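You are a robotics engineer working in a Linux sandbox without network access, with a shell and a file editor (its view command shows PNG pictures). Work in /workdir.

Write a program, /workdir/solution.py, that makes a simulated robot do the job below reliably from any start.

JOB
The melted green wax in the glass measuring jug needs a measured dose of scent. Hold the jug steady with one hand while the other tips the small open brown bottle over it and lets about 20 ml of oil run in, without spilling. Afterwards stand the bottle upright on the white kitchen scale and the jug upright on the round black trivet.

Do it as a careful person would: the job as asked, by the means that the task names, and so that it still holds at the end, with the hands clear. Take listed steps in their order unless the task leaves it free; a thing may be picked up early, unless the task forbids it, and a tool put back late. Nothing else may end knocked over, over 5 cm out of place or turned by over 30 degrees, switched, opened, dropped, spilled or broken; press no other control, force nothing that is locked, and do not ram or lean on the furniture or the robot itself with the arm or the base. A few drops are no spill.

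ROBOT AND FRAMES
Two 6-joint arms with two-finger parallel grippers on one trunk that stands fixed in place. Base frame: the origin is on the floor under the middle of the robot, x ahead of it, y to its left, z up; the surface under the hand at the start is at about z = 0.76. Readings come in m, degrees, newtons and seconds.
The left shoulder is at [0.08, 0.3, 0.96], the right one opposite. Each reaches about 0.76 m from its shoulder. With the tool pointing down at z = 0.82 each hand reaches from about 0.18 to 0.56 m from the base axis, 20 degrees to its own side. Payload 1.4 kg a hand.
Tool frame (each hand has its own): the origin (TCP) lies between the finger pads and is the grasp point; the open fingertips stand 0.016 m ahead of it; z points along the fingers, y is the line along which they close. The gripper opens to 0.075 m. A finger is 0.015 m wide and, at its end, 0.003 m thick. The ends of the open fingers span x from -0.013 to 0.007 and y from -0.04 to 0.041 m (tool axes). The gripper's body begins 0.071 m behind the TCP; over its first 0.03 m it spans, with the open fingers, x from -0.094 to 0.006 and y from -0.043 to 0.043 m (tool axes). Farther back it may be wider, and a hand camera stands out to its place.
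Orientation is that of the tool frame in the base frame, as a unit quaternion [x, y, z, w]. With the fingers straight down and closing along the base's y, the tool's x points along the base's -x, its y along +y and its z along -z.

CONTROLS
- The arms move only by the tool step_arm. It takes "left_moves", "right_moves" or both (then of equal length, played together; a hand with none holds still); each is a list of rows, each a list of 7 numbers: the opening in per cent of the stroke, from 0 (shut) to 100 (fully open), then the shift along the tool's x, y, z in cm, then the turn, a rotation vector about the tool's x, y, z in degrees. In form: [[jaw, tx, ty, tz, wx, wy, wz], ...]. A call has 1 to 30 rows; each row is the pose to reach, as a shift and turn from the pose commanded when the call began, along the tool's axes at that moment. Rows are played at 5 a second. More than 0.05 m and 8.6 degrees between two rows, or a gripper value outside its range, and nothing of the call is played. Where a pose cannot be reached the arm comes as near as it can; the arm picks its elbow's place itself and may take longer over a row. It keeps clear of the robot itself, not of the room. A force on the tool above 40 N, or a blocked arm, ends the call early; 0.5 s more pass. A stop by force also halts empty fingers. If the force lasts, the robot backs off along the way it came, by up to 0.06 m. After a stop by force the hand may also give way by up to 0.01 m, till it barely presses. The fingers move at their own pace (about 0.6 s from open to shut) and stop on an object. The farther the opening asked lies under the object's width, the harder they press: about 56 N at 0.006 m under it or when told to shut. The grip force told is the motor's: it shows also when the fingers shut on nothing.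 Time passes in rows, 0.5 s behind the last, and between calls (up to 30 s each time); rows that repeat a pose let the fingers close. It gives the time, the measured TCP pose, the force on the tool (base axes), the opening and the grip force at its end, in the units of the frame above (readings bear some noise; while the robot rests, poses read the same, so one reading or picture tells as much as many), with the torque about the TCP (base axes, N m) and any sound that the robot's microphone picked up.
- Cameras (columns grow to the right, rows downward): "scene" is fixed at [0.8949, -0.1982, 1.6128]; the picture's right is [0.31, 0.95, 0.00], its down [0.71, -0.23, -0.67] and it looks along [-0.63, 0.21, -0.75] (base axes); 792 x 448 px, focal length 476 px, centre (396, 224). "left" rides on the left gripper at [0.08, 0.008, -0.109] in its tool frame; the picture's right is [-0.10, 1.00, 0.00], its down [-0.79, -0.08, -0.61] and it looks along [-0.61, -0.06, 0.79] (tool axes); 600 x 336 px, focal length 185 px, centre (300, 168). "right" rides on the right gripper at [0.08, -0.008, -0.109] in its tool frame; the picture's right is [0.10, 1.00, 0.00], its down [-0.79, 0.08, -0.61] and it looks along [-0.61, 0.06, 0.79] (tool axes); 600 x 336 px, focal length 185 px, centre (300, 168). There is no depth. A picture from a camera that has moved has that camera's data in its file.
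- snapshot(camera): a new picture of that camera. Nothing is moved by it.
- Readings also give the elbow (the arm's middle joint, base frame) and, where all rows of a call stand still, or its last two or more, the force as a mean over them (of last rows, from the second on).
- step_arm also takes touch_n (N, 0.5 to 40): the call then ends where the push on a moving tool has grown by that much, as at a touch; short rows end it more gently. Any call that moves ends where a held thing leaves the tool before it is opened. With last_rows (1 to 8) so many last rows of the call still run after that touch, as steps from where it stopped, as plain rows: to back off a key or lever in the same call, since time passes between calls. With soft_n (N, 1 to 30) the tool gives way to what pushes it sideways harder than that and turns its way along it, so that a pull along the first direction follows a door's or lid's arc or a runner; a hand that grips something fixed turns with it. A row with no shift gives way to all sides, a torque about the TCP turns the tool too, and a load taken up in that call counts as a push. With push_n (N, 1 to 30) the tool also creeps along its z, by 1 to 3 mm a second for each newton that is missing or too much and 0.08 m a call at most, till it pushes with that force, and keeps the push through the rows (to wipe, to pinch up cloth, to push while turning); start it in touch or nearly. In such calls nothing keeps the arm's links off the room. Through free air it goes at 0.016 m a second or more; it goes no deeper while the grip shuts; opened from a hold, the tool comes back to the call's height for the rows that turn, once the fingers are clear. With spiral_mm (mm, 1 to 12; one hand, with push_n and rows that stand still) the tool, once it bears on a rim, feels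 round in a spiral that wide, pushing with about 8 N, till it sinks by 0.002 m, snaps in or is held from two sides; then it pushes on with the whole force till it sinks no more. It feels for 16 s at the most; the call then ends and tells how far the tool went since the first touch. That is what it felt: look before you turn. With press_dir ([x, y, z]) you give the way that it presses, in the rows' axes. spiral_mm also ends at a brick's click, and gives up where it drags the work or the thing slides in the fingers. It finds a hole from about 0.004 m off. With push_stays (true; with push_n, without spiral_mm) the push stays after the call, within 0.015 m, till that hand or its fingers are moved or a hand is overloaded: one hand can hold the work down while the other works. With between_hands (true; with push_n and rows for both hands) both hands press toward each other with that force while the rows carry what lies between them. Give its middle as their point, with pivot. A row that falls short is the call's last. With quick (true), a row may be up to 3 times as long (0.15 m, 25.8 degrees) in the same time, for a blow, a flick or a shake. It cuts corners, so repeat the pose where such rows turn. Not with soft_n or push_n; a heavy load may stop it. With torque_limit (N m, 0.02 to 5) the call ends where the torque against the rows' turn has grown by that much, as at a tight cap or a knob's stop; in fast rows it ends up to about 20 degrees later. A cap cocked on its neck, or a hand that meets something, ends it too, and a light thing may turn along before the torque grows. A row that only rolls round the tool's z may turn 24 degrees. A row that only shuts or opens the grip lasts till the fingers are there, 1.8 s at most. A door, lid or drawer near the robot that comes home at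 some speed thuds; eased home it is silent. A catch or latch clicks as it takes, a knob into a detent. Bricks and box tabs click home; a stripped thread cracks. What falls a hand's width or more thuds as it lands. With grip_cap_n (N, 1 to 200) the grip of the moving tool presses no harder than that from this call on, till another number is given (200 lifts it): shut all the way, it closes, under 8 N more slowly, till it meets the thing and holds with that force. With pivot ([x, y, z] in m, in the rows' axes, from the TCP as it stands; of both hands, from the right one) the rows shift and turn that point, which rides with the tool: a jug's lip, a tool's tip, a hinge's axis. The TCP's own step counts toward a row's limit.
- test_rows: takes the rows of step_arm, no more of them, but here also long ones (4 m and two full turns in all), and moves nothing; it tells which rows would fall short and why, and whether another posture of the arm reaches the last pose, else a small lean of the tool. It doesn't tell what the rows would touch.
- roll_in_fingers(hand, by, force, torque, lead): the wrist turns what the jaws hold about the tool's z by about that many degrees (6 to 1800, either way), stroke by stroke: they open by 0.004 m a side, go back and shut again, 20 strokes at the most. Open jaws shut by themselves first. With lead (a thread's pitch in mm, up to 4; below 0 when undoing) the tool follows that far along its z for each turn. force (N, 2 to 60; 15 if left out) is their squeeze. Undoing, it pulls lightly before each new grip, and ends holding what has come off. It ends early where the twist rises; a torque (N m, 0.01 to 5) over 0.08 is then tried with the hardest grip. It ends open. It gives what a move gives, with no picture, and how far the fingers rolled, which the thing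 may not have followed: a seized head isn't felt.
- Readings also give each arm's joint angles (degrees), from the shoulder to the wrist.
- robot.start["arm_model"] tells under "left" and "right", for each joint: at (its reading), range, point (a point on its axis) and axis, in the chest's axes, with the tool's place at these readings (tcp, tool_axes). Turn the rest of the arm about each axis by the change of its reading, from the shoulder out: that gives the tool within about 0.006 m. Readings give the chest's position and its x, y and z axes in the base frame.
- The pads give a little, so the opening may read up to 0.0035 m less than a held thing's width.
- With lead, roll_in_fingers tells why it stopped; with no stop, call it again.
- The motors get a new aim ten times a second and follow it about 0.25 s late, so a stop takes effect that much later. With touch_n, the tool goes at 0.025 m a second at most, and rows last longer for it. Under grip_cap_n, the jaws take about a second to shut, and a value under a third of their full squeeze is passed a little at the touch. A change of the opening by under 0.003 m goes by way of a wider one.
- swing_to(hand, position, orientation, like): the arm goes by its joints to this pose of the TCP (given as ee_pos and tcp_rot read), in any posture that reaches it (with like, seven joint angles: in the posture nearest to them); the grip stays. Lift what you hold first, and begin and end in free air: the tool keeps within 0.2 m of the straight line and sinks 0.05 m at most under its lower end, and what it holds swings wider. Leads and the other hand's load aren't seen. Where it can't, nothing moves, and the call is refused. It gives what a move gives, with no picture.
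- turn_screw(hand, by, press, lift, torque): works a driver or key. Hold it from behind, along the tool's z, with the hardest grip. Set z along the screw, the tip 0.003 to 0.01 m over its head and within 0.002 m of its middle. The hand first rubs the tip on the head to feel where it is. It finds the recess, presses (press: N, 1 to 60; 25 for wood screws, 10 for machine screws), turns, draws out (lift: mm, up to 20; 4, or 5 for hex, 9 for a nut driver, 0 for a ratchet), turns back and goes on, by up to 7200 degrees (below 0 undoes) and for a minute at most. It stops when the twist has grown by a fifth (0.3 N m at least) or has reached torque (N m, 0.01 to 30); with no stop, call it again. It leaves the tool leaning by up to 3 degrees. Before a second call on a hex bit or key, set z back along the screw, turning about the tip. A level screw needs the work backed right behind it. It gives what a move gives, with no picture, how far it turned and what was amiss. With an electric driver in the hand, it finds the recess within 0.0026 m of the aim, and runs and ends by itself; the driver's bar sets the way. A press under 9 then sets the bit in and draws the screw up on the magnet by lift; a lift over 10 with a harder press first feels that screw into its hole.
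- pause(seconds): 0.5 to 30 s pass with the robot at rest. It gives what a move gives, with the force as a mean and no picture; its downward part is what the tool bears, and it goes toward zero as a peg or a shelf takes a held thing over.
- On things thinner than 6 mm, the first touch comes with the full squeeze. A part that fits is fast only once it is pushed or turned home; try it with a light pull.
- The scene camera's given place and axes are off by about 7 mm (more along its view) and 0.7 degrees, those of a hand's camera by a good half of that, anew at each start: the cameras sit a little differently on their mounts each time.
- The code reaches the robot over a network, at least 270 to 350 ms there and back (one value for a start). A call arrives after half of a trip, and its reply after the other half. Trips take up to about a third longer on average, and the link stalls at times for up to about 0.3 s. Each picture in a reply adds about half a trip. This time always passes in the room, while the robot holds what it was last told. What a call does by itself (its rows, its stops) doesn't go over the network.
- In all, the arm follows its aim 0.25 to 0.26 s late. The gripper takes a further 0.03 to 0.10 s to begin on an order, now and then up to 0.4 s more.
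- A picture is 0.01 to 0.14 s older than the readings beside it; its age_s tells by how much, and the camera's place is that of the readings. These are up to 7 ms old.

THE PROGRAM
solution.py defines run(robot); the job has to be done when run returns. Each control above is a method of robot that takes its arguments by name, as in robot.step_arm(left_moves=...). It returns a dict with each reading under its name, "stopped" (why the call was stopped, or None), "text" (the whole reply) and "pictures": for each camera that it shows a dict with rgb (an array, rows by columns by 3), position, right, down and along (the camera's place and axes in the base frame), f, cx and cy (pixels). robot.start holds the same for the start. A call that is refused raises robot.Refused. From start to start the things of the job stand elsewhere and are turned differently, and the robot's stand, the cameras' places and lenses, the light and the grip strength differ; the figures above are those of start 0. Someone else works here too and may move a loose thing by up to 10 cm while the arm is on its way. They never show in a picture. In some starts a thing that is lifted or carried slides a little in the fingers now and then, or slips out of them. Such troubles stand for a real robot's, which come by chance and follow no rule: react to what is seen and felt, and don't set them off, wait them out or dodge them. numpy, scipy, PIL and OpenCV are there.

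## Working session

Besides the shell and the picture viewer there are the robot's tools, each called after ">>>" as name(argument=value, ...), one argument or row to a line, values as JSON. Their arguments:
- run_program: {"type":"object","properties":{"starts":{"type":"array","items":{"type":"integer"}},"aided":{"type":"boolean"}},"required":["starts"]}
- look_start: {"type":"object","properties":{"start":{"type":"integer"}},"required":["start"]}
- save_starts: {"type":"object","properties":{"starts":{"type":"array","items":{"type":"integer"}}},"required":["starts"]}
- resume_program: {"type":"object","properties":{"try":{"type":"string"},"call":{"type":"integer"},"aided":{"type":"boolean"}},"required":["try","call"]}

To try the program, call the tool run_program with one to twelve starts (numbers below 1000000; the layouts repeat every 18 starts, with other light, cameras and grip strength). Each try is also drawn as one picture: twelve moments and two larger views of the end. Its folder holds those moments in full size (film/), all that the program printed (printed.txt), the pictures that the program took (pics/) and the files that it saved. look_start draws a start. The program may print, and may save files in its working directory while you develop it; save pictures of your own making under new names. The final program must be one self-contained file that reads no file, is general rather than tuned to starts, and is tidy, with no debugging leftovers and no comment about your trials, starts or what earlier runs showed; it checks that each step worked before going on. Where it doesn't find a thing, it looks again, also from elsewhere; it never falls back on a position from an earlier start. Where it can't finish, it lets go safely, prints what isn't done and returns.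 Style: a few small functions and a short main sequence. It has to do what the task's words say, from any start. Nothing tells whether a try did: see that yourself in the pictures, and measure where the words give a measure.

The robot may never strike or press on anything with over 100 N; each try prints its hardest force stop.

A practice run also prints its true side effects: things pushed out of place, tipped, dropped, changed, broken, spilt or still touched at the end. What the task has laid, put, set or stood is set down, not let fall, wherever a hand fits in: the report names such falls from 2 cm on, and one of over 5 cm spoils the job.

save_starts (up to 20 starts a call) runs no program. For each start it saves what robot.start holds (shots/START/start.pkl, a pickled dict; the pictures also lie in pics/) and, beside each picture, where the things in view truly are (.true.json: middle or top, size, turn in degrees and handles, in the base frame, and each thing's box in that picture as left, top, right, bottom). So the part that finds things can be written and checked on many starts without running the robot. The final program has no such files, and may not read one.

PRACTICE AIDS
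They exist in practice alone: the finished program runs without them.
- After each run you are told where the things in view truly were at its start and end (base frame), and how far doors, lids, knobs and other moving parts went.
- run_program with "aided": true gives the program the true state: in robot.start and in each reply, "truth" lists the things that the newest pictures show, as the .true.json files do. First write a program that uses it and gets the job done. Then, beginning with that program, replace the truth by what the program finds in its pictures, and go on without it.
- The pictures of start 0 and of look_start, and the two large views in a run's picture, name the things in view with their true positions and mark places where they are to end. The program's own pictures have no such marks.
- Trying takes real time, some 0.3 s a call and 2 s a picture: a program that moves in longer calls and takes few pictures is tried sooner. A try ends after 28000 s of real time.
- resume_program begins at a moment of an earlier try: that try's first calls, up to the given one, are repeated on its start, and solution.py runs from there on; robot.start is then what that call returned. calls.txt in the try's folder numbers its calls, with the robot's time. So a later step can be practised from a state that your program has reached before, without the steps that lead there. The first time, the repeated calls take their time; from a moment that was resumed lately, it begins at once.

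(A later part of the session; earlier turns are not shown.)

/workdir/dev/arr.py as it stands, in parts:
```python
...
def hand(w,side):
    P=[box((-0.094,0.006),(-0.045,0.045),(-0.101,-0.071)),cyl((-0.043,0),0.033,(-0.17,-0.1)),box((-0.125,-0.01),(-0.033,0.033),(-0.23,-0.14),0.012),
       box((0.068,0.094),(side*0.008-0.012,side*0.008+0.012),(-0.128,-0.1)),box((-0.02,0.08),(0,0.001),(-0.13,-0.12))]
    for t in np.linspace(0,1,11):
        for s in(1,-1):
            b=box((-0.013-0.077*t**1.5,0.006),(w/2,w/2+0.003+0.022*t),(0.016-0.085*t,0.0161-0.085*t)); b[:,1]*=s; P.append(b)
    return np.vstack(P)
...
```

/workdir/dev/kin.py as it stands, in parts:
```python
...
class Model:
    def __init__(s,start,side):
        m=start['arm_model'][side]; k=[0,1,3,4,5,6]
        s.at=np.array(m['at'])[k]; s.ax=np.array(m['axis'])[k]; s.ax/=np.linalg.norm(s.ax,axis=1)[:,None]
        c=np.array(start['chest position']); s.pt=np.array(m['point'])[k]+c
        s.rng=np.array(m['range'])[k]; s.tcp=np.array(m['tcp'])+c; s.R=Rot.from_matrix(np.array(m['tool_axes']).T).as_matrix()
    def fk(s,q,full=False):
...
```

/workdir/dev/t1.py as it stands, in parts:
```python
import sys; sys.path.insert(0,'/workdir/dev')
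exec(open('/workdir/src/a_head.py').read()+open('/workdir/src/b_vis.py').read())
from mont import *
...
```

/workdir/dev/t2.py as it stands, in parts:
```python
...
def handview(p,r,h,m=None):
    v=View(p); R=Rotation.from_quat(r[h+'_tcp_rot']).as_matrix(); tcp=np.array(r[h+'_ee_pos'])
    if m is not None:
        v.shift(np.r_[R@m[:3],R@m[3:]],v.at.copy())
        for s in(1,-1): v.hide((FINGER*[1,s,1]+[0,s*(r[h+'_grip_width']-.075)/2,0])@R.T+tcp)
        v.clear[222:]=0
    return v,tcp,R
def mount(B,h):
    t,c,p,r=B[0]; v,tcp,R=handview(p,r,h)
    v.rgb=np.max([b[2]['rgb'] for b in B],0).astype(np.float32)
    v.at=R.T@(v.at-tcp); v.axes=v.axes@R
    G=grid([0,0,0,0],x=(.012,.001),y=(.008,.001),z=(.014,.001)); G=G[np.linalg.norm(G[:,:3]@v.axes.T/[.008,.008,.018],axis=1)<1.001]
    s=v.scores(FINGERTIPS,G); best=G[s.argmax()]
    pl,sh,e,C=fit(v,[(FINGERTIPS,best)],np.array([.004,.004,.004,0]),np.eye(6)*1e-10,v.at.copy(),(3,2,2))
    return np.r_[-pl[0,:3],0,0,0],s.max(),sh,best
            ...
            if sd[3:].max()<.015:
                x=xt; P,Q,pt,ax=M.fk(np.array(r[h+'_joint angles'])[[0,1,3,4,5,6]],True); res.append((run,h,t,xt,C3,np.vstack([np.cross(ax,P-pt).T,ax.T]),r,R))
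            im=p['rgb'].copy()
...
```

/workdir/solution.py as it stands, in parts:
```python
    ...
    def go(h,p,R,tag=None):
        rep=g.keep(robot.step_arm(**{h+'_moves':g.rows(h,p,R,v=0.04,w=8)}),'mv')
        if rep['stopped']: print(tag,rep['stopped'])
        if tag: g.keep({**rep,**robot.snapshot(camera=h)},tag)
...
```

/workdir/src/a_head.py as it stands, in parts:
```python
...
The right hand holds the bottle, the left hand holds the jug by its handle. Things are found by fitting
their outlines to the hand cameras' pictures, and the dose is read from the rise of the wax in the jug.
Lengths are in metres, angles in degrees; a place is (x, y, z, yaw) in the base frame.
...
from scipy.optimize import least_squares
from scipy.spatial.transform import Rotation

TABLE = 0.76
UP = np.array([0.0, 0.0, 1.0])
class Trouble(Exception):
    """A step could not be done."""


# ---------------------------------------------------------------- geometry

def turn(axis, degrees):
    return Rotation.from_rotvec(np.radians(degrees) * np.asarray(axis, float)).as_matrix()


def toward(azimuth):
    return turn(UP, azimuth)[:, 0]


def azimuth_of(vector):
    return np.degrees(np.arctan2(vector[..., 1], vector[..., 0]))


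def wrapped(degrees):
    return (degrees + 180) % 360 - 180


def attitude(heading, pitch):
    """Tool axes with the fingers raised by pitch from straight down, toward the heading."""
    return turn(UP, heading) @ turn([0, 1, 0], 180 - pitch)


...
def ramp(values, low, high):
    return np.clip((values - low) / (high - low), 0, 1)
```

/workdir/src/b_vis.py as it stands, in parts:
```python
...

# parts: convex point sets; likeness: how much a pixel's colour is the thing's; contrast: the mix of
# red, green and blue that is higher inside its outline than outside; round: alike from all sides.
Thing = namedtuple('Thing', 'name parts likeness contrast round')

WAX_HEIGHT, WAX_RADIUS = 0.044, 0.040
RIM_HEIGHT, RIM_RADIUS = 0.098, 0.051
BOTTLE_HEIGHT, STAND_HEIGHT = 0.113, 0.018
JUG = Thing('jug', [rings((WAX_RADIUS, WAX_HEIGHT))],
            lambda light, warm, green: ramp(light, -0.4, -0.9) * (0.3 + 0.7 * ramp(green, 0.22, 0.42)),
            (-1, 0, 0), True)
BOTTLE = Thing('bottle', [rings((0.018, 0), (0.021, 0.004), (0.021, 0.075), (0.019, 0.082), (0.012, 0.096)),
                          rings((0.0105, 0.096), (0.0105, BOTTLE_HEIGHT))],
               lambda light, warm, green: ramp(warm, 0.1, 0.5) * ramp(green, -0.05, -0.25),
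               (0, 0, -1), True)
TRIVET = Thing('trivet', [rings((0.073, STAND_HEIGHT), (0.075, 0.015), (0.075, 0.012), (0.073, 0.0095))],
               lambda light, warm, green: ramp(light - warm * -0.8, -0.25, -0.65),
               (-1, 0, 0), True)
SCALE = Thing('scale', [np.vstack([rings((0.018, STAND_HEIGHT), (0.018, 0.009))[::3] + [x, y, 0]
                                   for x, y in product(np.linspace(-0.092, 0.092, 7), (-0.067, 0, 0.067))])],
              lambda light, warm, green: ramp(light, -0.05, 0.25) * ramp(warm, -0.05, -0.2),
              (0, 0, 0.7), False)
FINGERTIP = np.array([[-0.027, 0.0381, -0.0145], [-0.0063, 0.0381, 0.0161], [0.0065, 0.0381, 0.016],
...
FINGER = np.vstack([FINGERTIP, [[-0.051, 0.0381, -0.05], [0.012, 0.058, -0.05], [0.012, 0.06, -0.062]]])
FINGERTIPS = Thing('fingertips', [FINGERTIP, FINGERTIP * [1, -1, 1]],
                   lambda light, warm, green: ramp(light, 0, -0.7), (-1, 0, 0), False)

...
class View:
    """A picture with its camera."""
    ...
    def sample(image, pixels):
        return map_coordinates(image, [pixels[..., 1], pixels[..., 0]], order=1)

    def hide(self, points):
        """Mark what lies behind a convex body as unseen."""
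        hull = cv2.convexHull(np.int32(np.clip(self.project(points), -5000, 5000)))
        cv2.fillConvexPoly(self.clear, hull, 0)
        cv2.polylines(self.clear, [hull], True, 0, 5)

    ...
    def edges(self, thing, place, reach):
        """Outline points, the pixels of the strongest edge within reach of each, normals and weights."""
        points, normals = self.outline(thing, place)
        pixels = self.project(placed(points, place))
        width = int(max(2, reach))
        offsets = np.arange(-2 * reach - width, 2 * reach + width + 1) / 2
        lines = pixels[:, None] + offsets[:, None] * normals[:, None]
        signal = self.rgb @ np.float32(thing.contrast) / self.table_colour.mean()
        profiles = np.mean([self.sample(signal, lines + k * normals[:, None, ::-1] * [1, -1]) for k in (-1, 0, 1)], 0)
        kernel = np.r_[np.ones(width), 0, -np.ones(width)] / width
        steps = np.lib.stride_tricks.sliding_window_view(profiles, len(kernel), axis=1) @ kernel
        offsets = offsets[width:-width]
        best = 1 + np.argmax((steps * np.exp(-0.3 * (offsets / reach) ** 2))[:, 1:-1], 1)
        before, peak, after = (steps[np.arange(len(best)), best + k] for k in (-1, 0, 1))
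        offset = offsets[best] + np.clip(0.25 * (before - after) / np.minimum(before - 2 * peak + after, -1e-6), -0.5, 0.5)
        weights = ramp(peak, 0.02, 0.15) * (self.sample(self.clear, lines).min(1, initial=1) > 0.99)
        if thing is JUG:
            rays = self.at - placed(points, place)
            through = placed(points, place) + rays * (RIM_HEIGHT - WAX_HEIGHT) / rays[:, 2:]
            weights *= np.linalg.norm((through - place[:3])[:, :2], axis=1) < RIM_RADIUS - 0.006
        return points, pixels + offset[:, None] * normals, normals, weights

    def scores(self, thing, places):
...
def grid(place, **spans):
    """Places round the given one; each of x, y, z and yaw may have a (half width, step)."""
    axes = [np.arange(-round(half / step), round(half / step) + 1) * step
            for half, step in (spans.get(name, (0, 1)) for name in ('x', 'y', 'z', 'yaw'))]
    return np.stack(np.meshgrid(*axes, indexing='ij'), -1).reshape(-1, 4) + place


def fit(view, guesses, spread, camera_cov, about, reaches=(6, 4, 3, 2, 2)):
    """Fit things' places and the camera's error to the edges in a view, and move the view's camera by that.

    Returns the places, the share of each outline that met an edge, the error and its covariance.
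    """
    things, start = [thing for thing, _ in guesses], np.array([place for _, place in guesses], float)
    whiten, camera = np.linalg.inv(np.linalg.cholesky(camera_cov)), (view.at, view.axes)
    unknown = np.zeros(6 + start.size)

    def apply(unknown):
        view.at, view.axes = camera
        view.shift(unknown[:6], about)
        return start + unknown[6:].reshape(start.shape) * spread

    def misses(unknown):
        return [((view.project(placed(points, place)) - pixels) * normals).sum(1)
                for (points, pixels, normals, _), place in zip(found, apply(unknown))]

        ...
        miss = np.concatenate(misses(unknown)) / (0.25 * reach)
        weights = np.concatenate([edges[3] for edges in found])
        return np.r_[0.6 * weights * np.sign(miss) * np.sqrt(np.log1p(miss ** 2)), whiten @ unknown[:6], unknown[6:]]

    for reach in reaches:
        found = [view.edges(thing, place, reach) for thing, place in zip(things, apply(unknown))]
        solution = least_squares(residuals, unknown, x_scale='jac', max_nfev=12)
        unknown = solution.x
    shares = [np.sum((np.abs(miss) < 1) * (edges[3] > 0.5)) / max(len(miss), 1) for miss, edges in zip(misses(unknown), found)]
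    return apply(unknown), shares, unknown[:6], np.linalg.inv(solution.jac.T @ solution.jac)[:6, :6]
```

```bash
cd /workdir; cat > src/c_arm.py <<'E'
# ---------------------------------------------------------------- moving

class Arm:
    """One arm with its camera. Its poses are true ones: the readings corrected by what the pictures showed.

    The correction has twelve numbers with a covariance: an offset for each joint, and a further shift and
    turn of the hand. Each picture of things that stand level on the table improves them.
    """

    def __init__(self, robot, side):
        self.robot, self.side, self.reading = robot, side, robot.start
        self.jaw, self.mount, self.held, self.grasp = 100, np.zeros(3), None, None
        model, joints = robot.start['arm_model'][side], [0, 1, 3, 4, 5, 6]
        chest = np.array(robot.start['chest position'])
        self.home, self.limits, self.axes = (np.array(model[key], float)[joints] for key in ('at', 'range', 'axis'))
        self.pivots = np.array(model['point'])[joints] + chest
        self.tool = np.array(model['tcp']) + chest, Rotation.from_matrix(np.transpose(model['tool_axes'])).as_matrix()
        self.error = np.zeros(12)
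        self.cov = np.diag(np.r_[np.radians([1, 1, 1.2, 4, 2, 2.5]), [0.004] * 3, np.radians([0.5] * 3)] ** 2)

    def forward(self, angles):
        """The tool's position and axes at these joint angles, and the Jacobian."""
        rotation, shift, lines = np.eye(3), np.zeros(3), []
        for axis, pivot, angle in zip(self.axes, self.pivots, angles - self.home):
            lines.append((rotation @ axis, rotation @ pivot + shift))
            step = turn(axis, angle)
            rotation, shift = rotation @ step, shift + rotation @ (pivot - step @ pivot)
        position, (axes, pivots) = rotation @ self.tool[0] + shift, np.swapaxes(lines, 0, 1)
        return position, rotation @ self.tool[1], np.vstack([np.cross(axes, position - pivots).T, axes.T])

    def solve(self, position, axes):
        """Joint angles for a pose and their least distance from a limit (negative: out of reach)."""
        angles, weight = self.home.copy(), np.repeat([1, 0.2], 3)
        for _ in range(50):
            at, facing, jacobian = self.forward(angles)
            miss = weight * np.r_[position - at, Rotation.from_matrix(axes @ facing.T).as_rotvec()]
            if np.linalg.norm(miss) < 5e-4:
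                angles = wrapped(angles - self.limits.mean(1)) + self.limits.mean(1)
                return angles, np.min([angles - self.limits[:, 0], self.limits[:, 1] - angles])
            jacobian *= weight[:, None]
            step = np.degrees(jacobian.T @ np.linalg.solve(jacobian @ jacobian.T + 1e-4 * np.eye(6), miss))
            angles += step * min(1, 20 / np.abs(step).max())
            angles[2] = np.clip(angles[2], *self.limits[2])
        return angles, -np.inf

    def margin(self, *poses):
        return min(self.solve(*pose)[1] for pose in poses)

    def bearing(self, place):
        """The direction from the shoulder to a place."""
        return azimuth_of(place[:3] - self.pivots[0])

    def effect(self, angles=None):
        """The matrix that turns the twelve error numbers into the hand's shift and turn."""
        angles = np.delete(self.reading[self.side + '_joint angles'], 2) if angles is None else angles
        jacobian = self.forward(angles)[2]
        jacobian[:3] -= self.forward(self.home)[2][:3]
        return np.hstack([jacobian, np.eye(6)])

    def read_pose(self):
        return np.array(self.reading[self.side + '_ee_pos']), Rotation.from_quat(self.reading[self.side + '_tcp_rot']).as_matrix()

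    def pose(self):
        (position, axes), error = self.read_pose(), self.effect() @ self.error
        return position + error[:3], Rotation.from_rotvec(error[3:]).as_matrix() @ axes

    @property
    def width(self):
        return self.reading[self.side + '_grip_width']

    def play(self, rows, **options):
        self.reading = self.robot.step_arm(**{self.side + '_moves': [[self.jaw, *map(float, row)] for row in rows]}, **options)
        if self.held and self.width < 0.5 * self.grasp.width:
            raise Slipped(self)
        if self.reading['stopped']:
            raise Trouble(f"the {self.side} arm was stopped: {self.reading['stopped']}")

    def follow(self, poses, speed=0.15):
        """Go smoothly through the poses, at about that many metres a second."""
        path = [self.read_pose()]
        for position, axes in poses:
            error = self.effect(self.solve(position, axes)[0]) @ self.error
            path.append((position - error[:3], Rotation.from_rotvec(-error[3:]).as_matrix() @ axes))
        positions, turns = np.array([pose[0] for pose in path]), Rotation.from_matrix([pose[1] for pose in path])
        lengths = np.maximum(np.linalg.norm(np.diff(positions, axis=0), axis=1), 0.25 * (turns[1:] * turns[:-1].inv()).magnitude())
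        run = np.r_[0, np.cumsum(lengths + 1e-6)]
        count = int(np.ceil(run[-1] / speed * 5 * np.pi / 2)) + 1
        marks = np.minimum(run[-1] * (1 - np.cos(np.linspace(0, np.pi, count + 1))) / 2, run[-1])
        positions, turns = np.stack([np.interp(marks, run, x) for x in positions.T], 1), Slerp(run, turns)(marks)
        for first in range(0, count, 30):
            rest, back = slice(first + 1, first + 31), turns[first].inv()
            self.play(np.c_[100 * back.apply(positions[rest] - positions[first]), (back * turns[rest]).as_rotvec(degrees=True)])
        self.cov[6:, 6:] += np.diag(np.repeat([0.005, 0.012], 3) ** 2) * run[-1]

    def move(self, position, axes, within=0.006, speed=0.15):
        """Go to a pose, and make up for what the soft joints leave undone."""
        for _ in range(5):
            self.follow([(position, axes)], speed)
            at, facing = self.pose()
            if max(np.linalg.norm(at - position), 0.12 * Rotation.from_matrix(axes @ facing.T).magnitude()) < within:
                break

    def rise(self, height):
        """Go straight up to that height of the tool, if it is lower."""
        position, axes = self.pose()
        if position[2] < height:
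            self.move(np.r_[position[:2], height], axes, within=0.012)

    def grip(self, jaw, force=200):
        self.jaw = jaw
        self.play(np.zeros((4, 6)), grip_cap_n=force)

    def view(self):
        """A new picture, with its camera where it is thought to be and the gripper masked."""
        view = View(self.robot.snapshot(camera=self.side)['pictures'][self.side])
        position, axes = self.read_pose()
        view.at += axes @ self.mount
        for side in (1, -1):
            view.hide((FINGER + [0, (self.width - 0.075) / 2, 0]) * [1, side, 1] @ axes.T + position)
        view.clear[222:] = 0
        view.shift(self.effect() @ self.error, position)
        return view

    def find_mount(self):
        """Find where the camera really sits on the hand from the open fingertips, against two backgrounds."""
        view, (position, axes) = View(self.robot.snapshot(camera=self.side)['pictures'][self.side]), self.read_pose()
        view.rgb = np.maximum(view.rgb, self.robot.start['pictures'][self.side]['rgb'])
        view.at, view.axes = (view.at - position) @ axes, view.axes @ axes
        shifts = grid(np.zeros(4), x=(0.008, 0.001), y=(0.008, 0.001), z=(0.016, 0.004))
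        shifts[:, :3] = shifts[:, :3] @ view.axes
        guess = shifts[view.scores(FINGERTIPS, shifts).argmax()]
        (shift,), (share,), _, _ = fit(view, [(FINGERTIPS, guess)], [0.005, 0.005, 0.005, 0], (4, 3, 2, 2))
        if share < 0.45:
            raise Trouble(f"the {self.side} camera does not show the fingers")
        self.mount = -shift[:3]

    def locate(self, view, guesses, span):
        """Find things within span of their guessed places, and learn the arm's error from them."""
        effect, found = self.effect(), []
        for thing, guess in guesses:
            places = grid(guess, x=(span, 0.004), y=(span, 0.004))
            scores = view.scores(thing, places)
            if scores.max() > thing.least:
                found.append((thing, places[scores.argmax()]))
        before, camera = effect @ self.cov @ effect.T, (view.at, view.axes)
        while found:
            view.at, view.axes = camera
            places, shares, error, after = fit(view, found, [0.015, 0.015, 0, 8], (7, 5, 3, 2, 2), before, self.pose()[0])
            if min(shares) > 0.45:
                gain = self.cov @ effect.T @ np.linalg.inv(before)
                self.error, self.cov = self.error + gain @ error, self.cov - gain @ (before - after) @ gain.T
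                return {thing.name: place for (thing, _), place in zip(found, places)}
            found.pop(np.argmin(shares))
        return {}

    def place_of_held(self):
        position, axes = self.pose()
        return np.r_[position + axes @ self.grasp.offset, azimuth_of(axes @ self.grasp.axes[:, 0])]

    def pose_to_hold(self, place, tilt=np.eye(3)):
        """The tool's pose that puts the held thing at a place, tilted about its foot."""
        axes = tilt @ turn(UP, place[3]) @ self.grasp.axes.T
        return place[:3] - axes @ self.grasp.offset, axes


E
python - <<'E'
import re
s=open('/workdir/src/a_head.py').read()
s=s.replace("import Rotation\n","import Rotation, Slerp\n").replace('''    """A step could not be done."""
''','''    """A step could not be done."""


class Slipped(Trouble):
    """The thing in this arm's hand has left the fingers."""

    def __init__(self, arm):
        super().__init__(f"the {arm.held.name} slipped out of the fingers")
        self.arm = arm
''')
open('/workdir/src/a_head.py','w').write(s)
s=open('/workdir/src/b_vis.py').read()
s=s.replace("def fit(view, guesses, spread, camera_cov, about, reaches=(6, 4, 3, 2, 2)):","def fit(view, guesses, spread, reaches, camera_cov=1e-10 * np.eye(6), about=np.zeros(3)):")
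s=s.replace("""    shares = [np.sum((np.abs(miss) < 1) * (edges[3] > 0.5)) / max(len(miss), 1) for miss, edges in zip(misses(unknown), found)]
""","""    shares = [np.sum((np.abs(miss) < 1) & (weights > 0.5)) / max(len(miss), 40)
              for miss, (*_, weights) in zip(misses(unknown), found)]
""")
s=s.replace("""        weights = ramp(peak, 0.02, 0.15) * (self.sample(self.clear, lines).min(1, initial=1) > 0.99)
""","""        seen = self.sample(self.clear, lines).min(1, initial=1) > 0.99
""").replace("""            weights *= np.linalg""","""            seen &= np.linalg""").replace("""        return points, pixels + offset[:, None] * normals, normals, weights
""","""        return points[seen], (pixels + offset[:, None] * normals)[seen], normals[seen], ramp(peak, 0.02, 0.15)[seen]
""")
s=s.replace("'name parts likeness contrast round')","'name parts likeness least contrast round')")
s=s.replace("            (-1, 0, 0), True)\nBOTTLE","            0.2, (-1, 0, 0), True)\nBOTTLE").replace("               (0, 0, -1), True)","               0.2, (0, 0, -1), True)").replace("               (-1, 0, 0), True)\nSCALE","               0.4, (-1, 0, 0), True)\nSCALE").replace("              (0, 0, 0.7), False)","              0.35, (0, 0, 0.7), False)").replace("ramp(light, 0, -0.7), (-1","ramp(light, 0, -0.7), 0.3, (-1").replace("light - warm * -0.8","light + 0.8 * warm")
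s=s.replace("""# parts: convex point sets; likeness: how much a pixel's colour is the thing's; contrast: the mix of
# red, green and blue that is higher inside its outline than outside; round: alike from all sides.""","""# parts: convex point sets; likeness: how much a pixel's colour, set against the table's, is the thing's;
# least: the score that counts as a sighting; contrast: the mix of red, green and blue that is higher
# inside its outline than outside; round: alike from all sides.""")
open('/workdir/src/b_vis.py','w').write(s)
E
cat > src/d_job.py <<'E'
# ---------------------------------------------------------------- the job

# The held thing's foot and axes in the tool frame, and the grip's width.
Grasp = namedtuple('Grasp', 'offset axes width')

WORK_AREA = np.array([0.45, 0.03, TABLE, 0])
POUR_PLACE = np.array([0.43, 0.03, TABLE + 0.045, 76])
POUR_WAY, POUR_SPIN = 130, 45
BOTTLE_PITCH, BOTTLE_GRIP_HEIGHT = 55, 0.051
HOLD_PITCH = -37
SURVEY = {'left': [(0.41, 0.22, -15, 8), (0.38, 0.12, 0, 0), (0.36, 0.33, -30, 10)],
          'right': [(0.40, -0.16, 20, 15), (0.42, -0.05, 10, 10), (0.36, -0.28, 30, 10)]}
SIDE_OF = {'jug': (0.1, 0.25), 'bottle': (-0.08, 0.24), 'trivet': (-0.03, 0.2), 'scale': (-0.28, 0.15)}


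def survey(arm, things, wanted):
    """Look over the table from above, from one viewpoint after another, till the wanted things are found."""
    found = {}
    for x, y, heading, pitch in SURVEY[arm.side]:
        arm.rise(TABLE + 0.19)
        arm.move(np.array([x, y, TABLE + 0.24]), attitude(heading, pitch), within=0.03)
        if not arm.mount.any():
            arm.find_mount()
        view, guesses = arm.view(), []
        for thing in things:
            middle, half = SIDE_OF[thing.name]
            places = grid(WORK_AREA + [0, middle + (0.12 if thing is JUG else 0), 0, 0], x=(0.17, 0.006), y=(half, 0.006))
            guesses.append((thing, places[view.scores(thing, places).argmax()]))
        found |= arm.locate(view, guesses, 0.012)
        note('survey', arm, found)
        if all(thing.name in found for thing in wanted):
            return found
    raise Trouble("cannot find the " + " and the ".join(thing.name for thing in wanted if thing.name not in found))


def pose_to_see(arm, target, heading, distance):
    """A pose whose camera shows the target from that far, as much from above as the arm can."""
    for pitch in range(0, 41, 8):
        axes = attitude(heading, pitch)
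        position = target - axes @ (distance * turn([0, 1, 0], -18)[:, 2] + [0.08, 0, -0.109])
        if arm.margin((position, axes)) > 8:
            break
    return position, axes


def take_hold(arm, thing, place, force, widths):
    """Shut the fingers on a thing that stands at that place; say whether they hold it."""
    arm.grip(0, force)
    if not widths[0] < arm.width < widths[1]:
        arm.grip(100)
        return False
    position, axes = arm.pose()
    arm.held, arm.grasp = thing, Grasp((place[:3] - position) @ axes, axes.T @ turn(UP, place[3]), arm.width)
    note('hold', arm, {thing.name: place})
    return True


def take_bottle(arm, bottle):
    heading = arm.bearing(bottle)
    axes = attitude(heading, BOTTLE_PITCH)
    arm.move(bottle[:3] + BOTTLE_GRIP_HEIGHT * UP - 0.13 * axes[:, 2] + 0.06 * UP, axes, within=0.015)
    for gap in (0.13, 0.08, 0.04, 0):
        arm.move(bottle[:3] + BOTTLE_GRIP_HEIGHT * UP - gap * axes[:, 2], axes, within=0.004 + gap / 12, speed=0.08)
        found = arm.locate(arm.view(), [(BOTTLE, bottle)], 0.012 + gap / 6)
        note('bottle %.2f' % gap, arm, found)
        if not found:
            raise Trouble("lost sight of the bottle")
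        bottle = found['bottle']
    if not take_hold(arm, BOTTLE, np.r_[bottle[:3], heading], 35, (0.036, 0.046)):
        raise Trouble("the fingers missed the bottle")
    arm.move(*arm.pose_to_hold(arm.place_of_held() + [0, 0, 0.045, 0]), within=0.01, speed=0.08)
    note('lifted', arm, {'bottle': arm.place_of_held()}, True)


def study_jug(arm, jug):
    """The jug's place with its handle's direction, from two views."""
    for swing in (-30, 35):
        arm.move(*pose_to_see(arm, jug[:3] + WAX_HEIGHT * UP, arm.bearing(jug) + swing, 0.26), within=0.03)
        found = arm.locate(arm.view(), [(JUG, jug)], 0.04)
        note('jug view', arm, found)
        jug = found.get('jug', jug)
    return np.r_[jug[:3], true_handle()]


def handle_pose(jug, reverse, pitch, above=0.0):
    return jug[:3] + 0.079 * toward(jug[3]) + (0.075 + above) * UP, attitude(jug[3] + 180 * reverse, pitch)


def take_jug(arm, jug, reverse, pitch):
    position, axes = arm.pose()
    start = azimuth_of(axes[:, 1]) - 90
    goal = arm.bearing(jug) + wrapped(jug[3] + 180 * reverse - arm.bearing(jug))
    hover = handle_pose(jug, reverse, pitch, 0.07)
    arm.follow([((position + hover[0]) / 2 + 0.01 * UP, attitude((start + goal) / 2, max(pitch, 10))), hover])
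    for above in (0.07, 0):
        arm.move(*handle_pose(jug, reverse, pitch, above), within=0.004 + above / 12, speed=0.08)
        found = arm.locate(arm.view(), [(JUG, jug)], 0.02)
        note('jug %.2f' % above, arm, found)
        jug = np.r_[found.get('jug', jug)[:3], jug[3]]
    if not take_hold(arm, JUG, jug, 200, (0.007, 0.016)):
        raise Trouble("the fingers missed the handle")
    note('gripped', arm, {'jug': arm.place_of_held()}, True)


def set_down(arm, place):
    """Lower the held thing onto its place till the arm feels it bear, and let go."""
    arm.move(*arm.pose_to_hold(place + [0, 0, 0.018, 0]), within=0.005, speed=0.08)
    note('over', arm, {arm.held.name: arm.place_of_held()}, True)
    for step in range(11):
        arm.play([np.r_[-0.4 * arm.read_pose()[1].T @ UP, 0, 0, 0]] * 2)
        note('down', arm, {arm.held.name: arm.place_of_held()}, True)
    arm.held = None
    arm.grip(100)
    note('open', arm, {}, True)


def turn_jug(arm, jug, trivet):
    """Turn the jug on the table so that its handle points to the left."""
    reverse, pitch = max([(0, 10), (0, 20), (1, 25), (0, 27)],
                         key=lambda style: min(12, arm.margin(handle_pose(jug, *style), handle_pose(jug, *style, 0.07))))
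    take_jug(arm, jug, reverse, pitch)
    goal = np.array([np.clip(jug[0], 0.38, 0.47), max(jug[1], trivet[1] + 0.15), TABLE, 0])
    goal[3] = arm.bearing(goal) + 102
    start = np.r_[jug[:3], goal[3] + (jug[3] - goal[3] + (60 if reverse else 300)) % 360 - (60 if reverse else 300)]
    lift = np.array([0, 0, 0.022, 0])
    arm.move(*arm.pose_to_hold(start + lift), speed=0.08)
    note('lifted', arm, {'jug': arm.place_of_held()}, True)
    arm.follow([arm.pose_to_hold(np.r_[start[:3] + min(1, 3 * share) * (goal - start)[:3], start[3] + share * (goal - start)[3]] + lift)
                for share in np.linspace(0, 1, 13)[1:]], 0.12)
    set_down(arm, goal)
    arm.rise(TABLE + 0.15)
    return goal


def pour_pose(arm, jug, tilt):
    """The tool's pose with the bottle tipped that far and its lip over the jug."""
    height, back = (np.interp(tilt, [0, 30, 50, 60, 70, 78, 85], values) for values in (
        [0.14, 0.115, 0.08, 0.067, 0.056, 0.048, 0.04], [0.07, 0.05, 0.025, 0.012, 0.01, 0.01, 0.01]))
    tipped, way = turn(toward(POUR_WAY + 90), tilt), toward(POUR_WAY)
    lip = jug[:3] + (RIM_HEIGHT + height) * UP - back * way
    return arm.pose_to_hold(np.r_[lip - tipped @ (BOTTLE_HEIGHT * UP + 0.009 * way), POUR_WAY - POUR_SPIN], tipped)


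def pour(left, right):
    jug = left.place_of_held()
    right.rise(pour_pose(right, jug, 0)[0][2])
    right.move(*pour_pose(right, jug + np.r_[-0.04 * toward(POUR_WAY), 0], 0))
    note('p0', right, {'bottle': right.place_of_held()}, True)
    for tilt in (15, 30, 45, 60, 70):
        right.follow([pour_pose(right, jug, tilt)], 0.08)
        note('p%d' % tilt, right, {'bottle': right.place_of_held()}, True)
    right.move(*pour_pose(right, jug, 72), within=0.004)
    for tilt in range(73, 87):
        right.follow([pour_pose(right, jug, tilt)], 0.05)
        note('p%d' % tilt, right, {'bottle': right.place_of_held()}, True)
        note('level', left, {}, True)
    for wait in range(3):
        right.play(np.zeros((5, 6)))
        note('level', left, {}, True)
    right.follow([pour_pose(right, jug, tilt) for tilt in (78, 70)], 0.1)
    note('level', left, {}, True)
    right.follow([pour_pose(right, jug, tilt) for tilt in (60, 45, 30, 15, 0)], 0.1)
    note('level', left, {}, True)


def run(robot):
    left, right = Arm(robot, 'left'), Arm(robot, 'right')
    near_left = survey(left, [JUG, TRIVET, SCALE], [JUG, TRIVET])
    jug = study_jug(left, near_left['jug'])
    near_right = survey(right, [BOTTLE, TRIVET, SCALE], [BOTTLE, TRIVET, SCALE])
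    left.move(np.array([0.38, 0.33, TABLE + 0.22]), attitude(0, 10), within=0.03)
    take_bottle(right, near_right['bottle'])
    right.move(*right.pose_to_hold(np.array([0.45, -0.23, TABLE + 0.05, 10])), within=0.02)
    if left.margin(handle_pose(jug, 0, HOLD_PITCH), handle_pose(jug, 0, HOLD_PITCH, 0.07)) < 6:
        jug = turn_jug(left, jug, near_left['trivet'])
    take_jug(left, jug, 0, HOLD_PITCH)
    left.move(*left.pose_to_hold(left.place_of_held() + [0, 0, 0.045, 0]), within=0.01, speed=0.08)
    note('lifted', left, {'jug': left.place_of_held()}, True)
    left.move(*left.pose_to_hold(POUR_PLACE), speed=0.1)
    note('there', left, {'jug': left.place_of_held()}, True)
    pour(left, right)
    scale = near_right['scale']
    pan = np.r_[scale[:3] + 0.018 * toward(scale[3]) + STAND_HEIGHT * UP, right.bearing(scale)]
    right.move(*right.pose_to_hold(pan + [0, 0, 0.13, 0]), within=0.02)
    set_down(right, pan)
    position, axes = right.pose()
    right.move(position - 0.09 * axes[:, 2], axes, within=0.02, speed=0.08)
    right.move(pan[:3] + [-0.1, 0, 0.2], attitude(0, 15), within=0.03)
    note('scale', right, {}, True)
    trivet = near_left['trivet']
    set_down(left, np.r_[trivet[:3] + STAND_HEIGHT * UP, left.bearing(trivet) + 108])
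    left.rise(TABLE + 0.2)
    note('end', left, {}, True)
E
cat > src/z_dev.py <<'E'


# ---- DEV ONLY
import pickle
LOG = []
TRUTH = {}
class Spy:
    def __init__(self, robot):
        self.robot, self.start, self.Refused = robot, robot.start, robot.Refused
        self.last = robot.start; self.take(robot.start); LOG.append(('start', None, robot.start))
    def take(self, reply):
        for t in reply.get('truth') or []:
            if 'centre' not in t: continue
            c = np.array(t['centre'], float); y = t.get('yaw', 0); n = t['name']
            if n == 'glass measuring jug': TRUTH['jug'] = np.r_[c + 0.02 * toward(y) - 0.049 * UP, wrapped(y + 180), t.get('tilt', 0)]
            if n == 'trivet': TRUTH['trivet'] = np.r_[c - 0.009 * UP, 0, 0]
            if n == 'kitchen scale': TRUTH['scale'] = np.r_[c - 0.009 * UP, wrapped(y + 90), 0]
            if n == 'fragrance oil bottle': TRUTH['bottle'] = np.r_[c - 0.0565 * UP, 0, t.get('tilt', 0)]
    def step_arm(self, **k):
        self.last = self.robot.step_arm(**k); LOG.append(('step', k, {a: b for a, b in self.last.items() if a != 'truth'})); return self.last
    def snapshot(self, **k):
        r = self.robot.snapshot(**k); self.take(r); LOG.append(('snap', k, {**self.last, **r})); return r
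def true_handle():
    return TRUTH['jug'][3]
def note(tag, arm, found, snap=False):
    if snap: arm.robot.snapshot(camera=arm.side)
    LOG.append(('note', tag, dict(side=arm.side, error=arm.error.copy(), cov=arm.cov.copy(), mount=arm.mount, found=dict(found), grasp=arm.grasp and tuple(arm.grasp), held=arm.held and arm.held.name, truth=dict(TRUTH))))
    e = arm.effect() @ arm.error
    with np.printoptions(precision=1, suppress=True, linewidth=200):
        print('%5.1f %s %-11s' % (arm.robot.last['time_s'], arm.side[0], tag), 'e', e[:3] * 1000, np.degrees(e[3:]), 'w %.1f' % (1000 * arm.width), 'F', np.array(arm.reading[arm.side + '_force']),
              *['| %s z%.1f' % (n, 1000 * (p[2] - TABLE)) + (' off %s tilt %.0f' % ((p[:3] - TRUTH[n][:3]) * 1000, TRUTH[n][4]) if n in TRUTH else '') for n, p in found.items()])
_run = run
def run(robot):
    try:
        _run(Spy(robot))
    finally:
        pickle.dump(LOG, open('log.pkl', 'wb'))
E
cat > dev/clear.py <<'E'
exec(''.join(open('/workdir/src/'+f).read() for f in ('a_head.py','b_vis.py','c_arm.py','d_job.py')))
import pickle,types,arr
from scipy.spatial import cKDTree
rb=types.SimpleNamespace(start=pickle.load(open('/workdir/shots/0/start.pkl','rb')))
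L,R=Arm(rb,'left'),Arm(rb,'right')
A=attitude(0,BOTTLE_PITCH); R.grasp=Grasp(-BOTTLE_GRIP_HEIGHT*UP@A,A.T,.04)
p,Q=handle_pose(POUR_PLACE,0,HOLD_PITCH); print('left margin',L.margin((p,Q)))
T=cKDTree(arr.hand(.012,1)@Q.T+p); TJ=cKDTree(arr.cyl((0,0),.056,(.06,.1),60)+POUR_PLACE[:3])
H=np.vstack([arr.hand(.042,-1),arr.bottle(BOTTLE_PITCH,.113-BOTTLE_GRIP_HEIGHT)])
for t in (0,15,30,40,50,60,70,78,85,92):
    p,Q=pour_pose(R,POUR_PLACE,t); X=H@Q.T+p
    print(t,'hand %.0f jug %.0f low %.0f'%(1000*T.query(X)[0].min(),1000*TJ.query(X)[0].min(),1000*(X[:,2].min()-TABLE)),*[np.round(a) for a in R.solve(p,Q)])
E
cd dev; python clear.py; cd ..; cat src/*.py > solution.py; python -c "import solution"
```

```text
left margin 29.61465152430955
0 hand 105 jug 25 low 170 [ 21.  29.  78.  41.  43. -49.] 41.0
15 hand 106 jug 26 low 158 [ 25.  27.  80.  40.  57. -55.] 48.0
30 hand 98 jug 40 low 154 [ 30.  25.  83.  38.  72. -60.] 50.0
40 hand 81 jug 33 low 146 [ 34.  24.  87.  34.  82. -62.] 54.0
50 hand 59 jug 21 low 141 [ 38.  24.  91.  30.  93. -64.] 54.0
60 hand 38 jug 15 low 143 [ 43.  24.  93.  27. 104. -67.] 51.0
70 hand 25 jug 13 low 149 [ 46.  26.  95.  23. 113. -70.] 48.0
78 hand 23 jug 15 low 156 [ 47.  27.  97.  19. 121. -74.] 44.0
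85 hand 26 jug 15 low 155 [ 49.  28.  99.  15. 127. -78.] 40.0
92 hand 31 jug 16 low 161 [ 51.  29. 100.  12. 134. -82.] 36.0
```

```bash
cd /workdir/dev; cat > clear2.py <<'E'
exec(open('clear.py').read().split("p,Q=handle_pose")[0])
Hh=arr.hand(.042,-1); Hb=arr.bottle(BOTTLE_PITCH,.113-BOTTLE_GRIP_HEIGHT)
TJ=cKDTree(arr.cyl((0,0),.052,(.06,.099),80)+POUR_PLACE[:3])
for az,hp in ((76,-37),(62,-37),(62,-45),(50,-37)):
    P=np.r_[POUR_PLACE[:3],az]; p,Q=handle_pose(P,0,hp); print('az',az,hp,'left margin',round(L.margin((p,Q))))
    T=cKDTree(arr.hand(.012,1)@Q.T+p)
    for POUR_SPIN in (35,45,60,75):
        row=[]
        for POUR_WAY in (120,135,150,165):
            a=[];b=[];c=[];m=[]
            for t in (50,60,70,78,85,92):
                p2,Q2=pour_pose(R,POUR_PLACE,t); X=Hh@Q2.T+p2; Y=Hb@Q2.T+p2
                a.append(T.query(np.vstack([X,Y]))[0].min()); b.append(TJ.query(X)[0].min()); c.append(TJ.query(Y)[0].min()); m.append(R.solve(p2,Q2)[1])
            row.append('%d: %3.0f %3.0f %3.0f m%3.0f'%(POUR_WAY,1000*min(a),1000*min(b),1000*min(c),max(-99,min(m))))
        print('  spin',POUR_SPIN,' | '.join(row))
E
python clear2.py
```

```text
az 76 -37 left margin 30
  spin 35 120:  13  22  30 m 41 | 135:  19  22  30 m 31 | 150:  23  22  30 m 15 | 165:  29  22  30 m  1
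  spin 45 120:  19  21  31 m 38 | 135:  24  21  31 m 30 | 150:  29  21  31 m 16 | 165:  35  21  31 m  4
  spin 60 120:  27  16  30 m 33 | 135:  31  16  30 m 29 | 150:  38  16  30 m 19 | 165:  46  16  30 m 10
  spin 75 120:  33  12  30 m 30 | 135:  41  12  30 m 27 | 150:  49  12  30 m 22 | 165:  57  12  30 m 18
az 62 -37 left margin 7
  spin 35 120:  19  22  30 m 41 | 135:  23  22  30 m 31 | 150:  29  22  30 m 15 | 165:  31  22  30 m  1
  spin 45 120:  24  21  31 m 38 | 135:  29  21  31 m 30 | 150:  34  21  31 m 16 | 165:  35  21  31 m  4
  spin 60 120:  30  16  30 m 33 | 135:  37  16  30 m 29 | 150:  45  16  30 m 19 | 165:  44  16  30 m 10
  spin 75 120:  40  12  30 m 30 | 135:  48  12  30 m 27 | 150:  57  12  30 m 22 | 165:  54  12  30 m 18
az 62 -45 left margin 2
  spin 35 120:  38  22  30 m 41 | 135:  42  22  30 m 31 | 150:  48  22  30 m 15 | 165:  49  22  30 m  1
  spin 45 120:  42  21  31 m 38 | 135:  47  21  31 m 30 | 150:  53  21  31 m 16 | 165:  54  21  31 m  4
  spin 60 120:  50  16  30 m 33 | 135:  56  16  30 m 29 | 150:  64  16  30 m 19 | 165:  63  16  30 m 10
  spin 75 120:  58  12  30 m 30 | 135:  67  12  30 m 27 | 150:  75  12  30 m 22 | 165:  72  12  30 m 18Traceback (most recent call last):
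  File "/workdir/dev/clear2.py", line 5, in <module>
    P=np.r_[POUR_PLACE[:3],az]; p,Q=handle_pose(P,0,hp); print('az',az,hp,'left margin',round(L.margin((p,Q))))
                                                                                        ~~~~~^^^^^^^^^^^^^^^^^
OverflowError: cannot convert float infinity to integer
```

```bash
cd /workdir/dev; cat > clear3.py <<'E'
exec(open('clear.py').read().split("p,Q=handle_pose")[0])
f=lambda m:'%4.0f'%max(m,-99)
print('rel az        ',*['%4d'%a for a in range(90,135,5)])
for J in [(.38,.2),(.47,.2),(.47,.33),(.53,.22),(.43,.03),(.33,-.06),(.52,.07)]:
    for st in ([(0,-44),(0,10),(0,20),(0,27),(1,25)] if J[0]==.47 else [(0,-44)]):
        P=np.array([*J,TABLE,0.]); b=L.bearing(P)
        print(J,st,*[f(L.margin(*[handle_pose(P+[0,0,0,b+a],*st,dz) for dz in(0,.07)])) for a in range(90,135,5)])
Hh=arr.hand(.042,-1); Hb=arr.bottle(BOTTLE_PITCH,.113-BOTTLE_GRIP_HEIGHT)
TJ=cKDTree(arr.cyl((0,0),.052,(.06,.099),80)+POUR_PLACE[:3])
p,Q=handle_pose(np.r_[POUR_PLACE[:3],74],0,-44);T=cKDTree(arr.hand(.012,1)@Q.T+p); POUR_WAY,POUR_SPIN=135,45
for t in (0,15,30,40,50,60,70,78,85,92):
    p2,Q2=pour_pose(R,POUR_PLACE,t); X=Hh@Q2.T+p2; Y=Hb@Q2.T+p2
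    print(t,'%3.0f %3.0f %3.0f'%(1000*T.query(np.vstack([X,Y]))[0].min(),1000*TJ.query(X)[0].min(),1000*TJ.query(Y)[0].min()),end=' | ')
E
python clear3.py
```

```text
rel az           90   95  100  105  110  115  120  125  130
(0.38, 0.2) (0, -44)    4    9   15   20   25   30   36   38   31
(0.47, 0.2) (0, -44)  -10    0    8   16   24   31   31   24   17
(0.47, 0.2) (0, 10)   19   19   19   19   19   15   10    4   -1
(0.47, 0.2) (0, 20)   21   19   18   17   15   10    5   -1   -6
(0.47, 0.2) (0, 27)   22   19   17   14   12    6    1   -5  -10
(0.47, 0.2) (1, 25)    8   12   16   20   24   28   31   35   38
(0.47, 0.33) (0, -44)   -7    2    9   17   24   31   33   26   18
(0.47, 0.33) (0, 10)   20   21   21   21   20   16   10    5   -1
(0.47, 0.33) (0, 20)   22   21   20   18   16   11    5   -1   -6
(0.47, 0.33) (0, 27)   23   21   18   16   12    6    1   -5  -10
(0.47, 0.33) (1, 25)    9   13   17   21   25   29   32   36   39
(0.53, 0.22) (0, -44)  -99  -99   -2    9   19   28   26   18   11
(0.43, 0.03) (0, -44)  -99  -11    3   12   21   30   27   20   13
(0.33, -0.06) (0, -44)  -99   -7    4   13   22   30   28   21   14
(0.52, 0.07) (0, -44)  -99  -99  -99   -1   14   25   22   15    8
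0 113  70  34 | 15 117  58  34 | 30 109  53  47 | 40  94  42  44 | 50  72  30  37 | 60  52  23  32 | 70  42  21  32 | 78  40  23  32 | 85  44  24  31 | 92  46  24  36 | 
```

```bash
cd /workdir; sed -i 's/^HOLD_PITCH = -37/HOLD_PITCH = -44/; s/POUR_WAY, POUR_SPIN = 130, 45/POUR_WAY, POUR_SPIN = 135, 45/; s/arm.bearing(goal) + 102/arm.bearing(goal) + 111/; s/left.bearing(trivet) + 108/left.bearing(trivet) + 115/' src/d_job.py; cat src/*.py > solution.py
```

```text
(no output)
```

>>> run_program(
  starts=[14],
  aided=true,
)

```text
start 14: the program ran to its end; ended at 286 s after 219 calls; force stops 0; side effects: none; picture: runs/009_start14/film.png
truly, at the start (base frame, m): glass measuring jug middle [0.433, 0.244, 0.809], turned 174.0 degrees; fragrance oil bottle middle [0.45, -0.123, 0.816], turned -161.0 degrees; kitchen scale pan top [0.498, -0.25, 0.778], turned -90.0 degrees; trivet top [0.457, 0.019, 0.778], turned 150.0 degrees; kitchen scale tare button middle [0.394, -0.305, 0.779], slid to -0.0 (shut 0.0, open 0.002); kitchen scale middle [0.48, -0.25, 0.769], turned -90.0 degrees; lid middle [0.43, -0.4, 0.768], turned -90.0 degrees; candle lighter middle [0.345, -0.62, 0.774], turned -90.0 degrees; trivet middle [0.457, 0.019, 0.769], turned 150.0 degrees; lighter button middle [0.345, -0.593, 0.79], slid to -0.0 (shut 0.0, open 0.004); spoon rest middle [0.675, -0.42, 0.774], turned -6.0 degrees; sponge middle [0.425, -0.63, 0.776]; craft stick middle [0.67, 0.485, 0.761], turned -92.0 degrees; craft stick middle [0.682, 0.474, 0.761], turned -91.0 degrees; craft stick middle [0.697, 0.491, 0.761], turned -90.0 degrees; craft stick middle [0.712, 0.469, 0.761], turned -88.0 degrees
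truly, at the end (base frame, m): glass measuring jug middle [0.447, 0.029, 0.827], turned -101.0 degrees; fragrance oil bottle middle [0.513, -0.253, 0.834], turned 180.0 degrees; kitchen scale pan top [0.498, -0.25, 0.778], turned -90.0 degrees; trivet top [0.457, 0.019, 0.778], turned 150.0 degrees; trivet middle [0.457, 0.019, 0.769], turned 150.0 degrees; kitchen scale tare button middle [0.394, -0.305, 0.779], slid to -0.0 (shut 0.0, open 0.002); kitchen scale middle [0.48, -0.25, 0.769], turned -90.0 degrees; lid middle [0.43, -0.4, 0.768], turned -90.0 degrees; candle wick middle [0.668, -0.016, 0.828]; wicked paper cup middle [0.696, -0.008, 0.804], turned -50.0 degrees; candle wick middle [0.748, 0.056, 0.836]; wicked paper cup middle [0.737, 0.084, 0.804], turned -10.0 degrees; polka dot tray middle [0.753, 0.021, 0.78], turned -112.0 degrees; candle wick middle [0.798, 0.019, 0.84]; wicked paper cup middle [0.783, -0.009, 0.804], turned 35.0 degrees; candle lighter middle [0.345, -0.62, 0.774], turned -90.0 degrees
truly, parts that move: kitchen scale tare button slides from 0 (shut) to 2 (open) mm: -0 at the start, -0 to -0 on the way, -0 at the end; lighter button slides from 0 (shut) to 4 (open) mm: -0 at the start, -0 to -0 on the way, -0 at the end
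wn        e [ 4.7  0.6 -5.6] [-2.1  0.7  1.8] w 41.2 F [-0.6 -0.6  2.1] | bottle z17.5 off [ 6.7  3.2 -1. ] tilt 1
234.9 r down        e [ 4.8  0.6 -5.7] [-2.1  0.7  1.8] w 41.2 F [-0.9 -1.3  3.8] | bottle z17.6 off [ 7.3  3.8 -0.9] tilt 2
236.7 r down        e [ 4.8  0.6 -5.7] [-2.2  0.7  1.8] w 41.2 F [-1.4 -0.3  3.8] | bottle z17.6 off [ 8.3  3.5 -0.9] tilt 3
238.7 r down        e [ 4.9  0.6 -5.7] [-2.2  0.7  1.7] w 40.9 F [-1.8 -0.2  5.3] | bottle z17.0 off [ 8.5  3.7 -1.5] tilt 1
240.6 r down        e [ 5.   0.6 -5.8] [-2.2  0.7  1.7] w 40.9 F [-0.6  0.3  4.6] | bottle z17.1 off [ 9.1  3.6 -1.4] tilt 1
242.3 r down        e [ 5.1  0.6 -5.8] [-2.2  0.7  1.7] w 40.9 F [-0.8 -0.5  6.1] | bottle z16.5 off [ 9.6  3.  -2. ] tilt 1
244.7 r open        e [ 4.9  0.6 -5.7] [-2.2  0.7  1.7] w 74.7 F [-0.9 -0.1  1.9]
251.2 r scale       e [ 2.3  0.7 -2.4] [-0.3  1.1  2.6] w 74.7 F [-7.7 -2.4 -4.7]
258.3 l over        e [-7.6 -1.6 -3.6] [ 0.2 -4.  -0.5] w 12.1 F [0.  0.9 2.9] | jug z44.1 off [-2.2 -5.8 16.1] tilt 12
260.2 l down        e [-7.6 -1.6 -3.6] [ 0.2 -4.  -0.5] w 12.1 F [0.5 0.  2.6] | jug z44.0 off [-1.9 -5.9 16. ] tilt 12
261.9 l down        e [-7.6 -1.6 -3.6] [ 0.2 -4.  -0.5] w 12.1 F [ 2.  -0.1  4.4] | jug z43.8 off [-1.8 -6.3 15.8] tilt 12
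263.9 l down        e [-7.6 -1.6 -3.6] [ 0.3 -4.  -0.5] w 12.1 F [-0.1  1.1  3.8] | jug z43.2 off [-1.5 -5.5 16.2] tilt 11
265.7 l down        e [-7.5 -1.6 -3.5] [ 0.3 -4.  -0.5] w 12.1 F [-0.4  0.8  3.7] | jug z38.1 off [ 0.  -4.2 13.1] tilt 8
267.5 l down        e [-7.2 -1.6 -3.5] [ 0.3 -4.  -0.5] w 12.0 F [0.1 0.5 2.8] | jug z28.3 off [ 0.4 -1.4  7.3] tilt 3
269.3 l down        e [-7.  -1.6 -3.7] [ 0.3 -4.  -0.5] w 12.0 F [0.7 0.4 2.5] | jug z20.2 off [0.9 0.9 2.2] tilt 0
271.1 l down        e [-7.  -1.6 -3.6] [ 0.3 -4.  -0.5] w 12.0 F [0.1 0.6 4.5] | jug z20.4 off [0.9 0.7 2.4] tilt 0
272.9 l down        e [-7.  -1.7 -3.6] [ 0.3 -4.  -0.5] w 12.0 F [1.4 1.  5. ] | jug z20.3 off [0.1 0.2 2.3] tilt 0
274.7 l down        e [-7.1 -1.6 -3.6] [ 0.3 -4.  -0.5] w 12.0 F [0.4 0.2 6.1] | jug z20.4 off [ 0.4 -0.   2.4] tilt 1
276.6 l down        e [-7.2 -1.6 -3.6] [ 0.3 -4.  -0.5] w 12.0 F [-0.6  1.9  6.8] | jug z20.3 off [0.7 0.4 1.3] tilt 2
278.4 l down        e [-7.3 -1.6 -3.6] [ 0.3 -4.  -0.5] w 12.0 F [-0.6  1.1  7.2] | jug z20.2 off [ 1.3 -0.4  1.2] tilt 2
281.4 l open        e [-6.4 -1.7 -4. ] [ 0.3 -4.  -0.5] w 74.9 F [2.4 0.7 1.2]
285.6 l end         e [-9.2 -1.3 -3.6] [ 0.3 -4.  -0.5] w 74.9 F [ 5.  -0.2 -1.7]
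```

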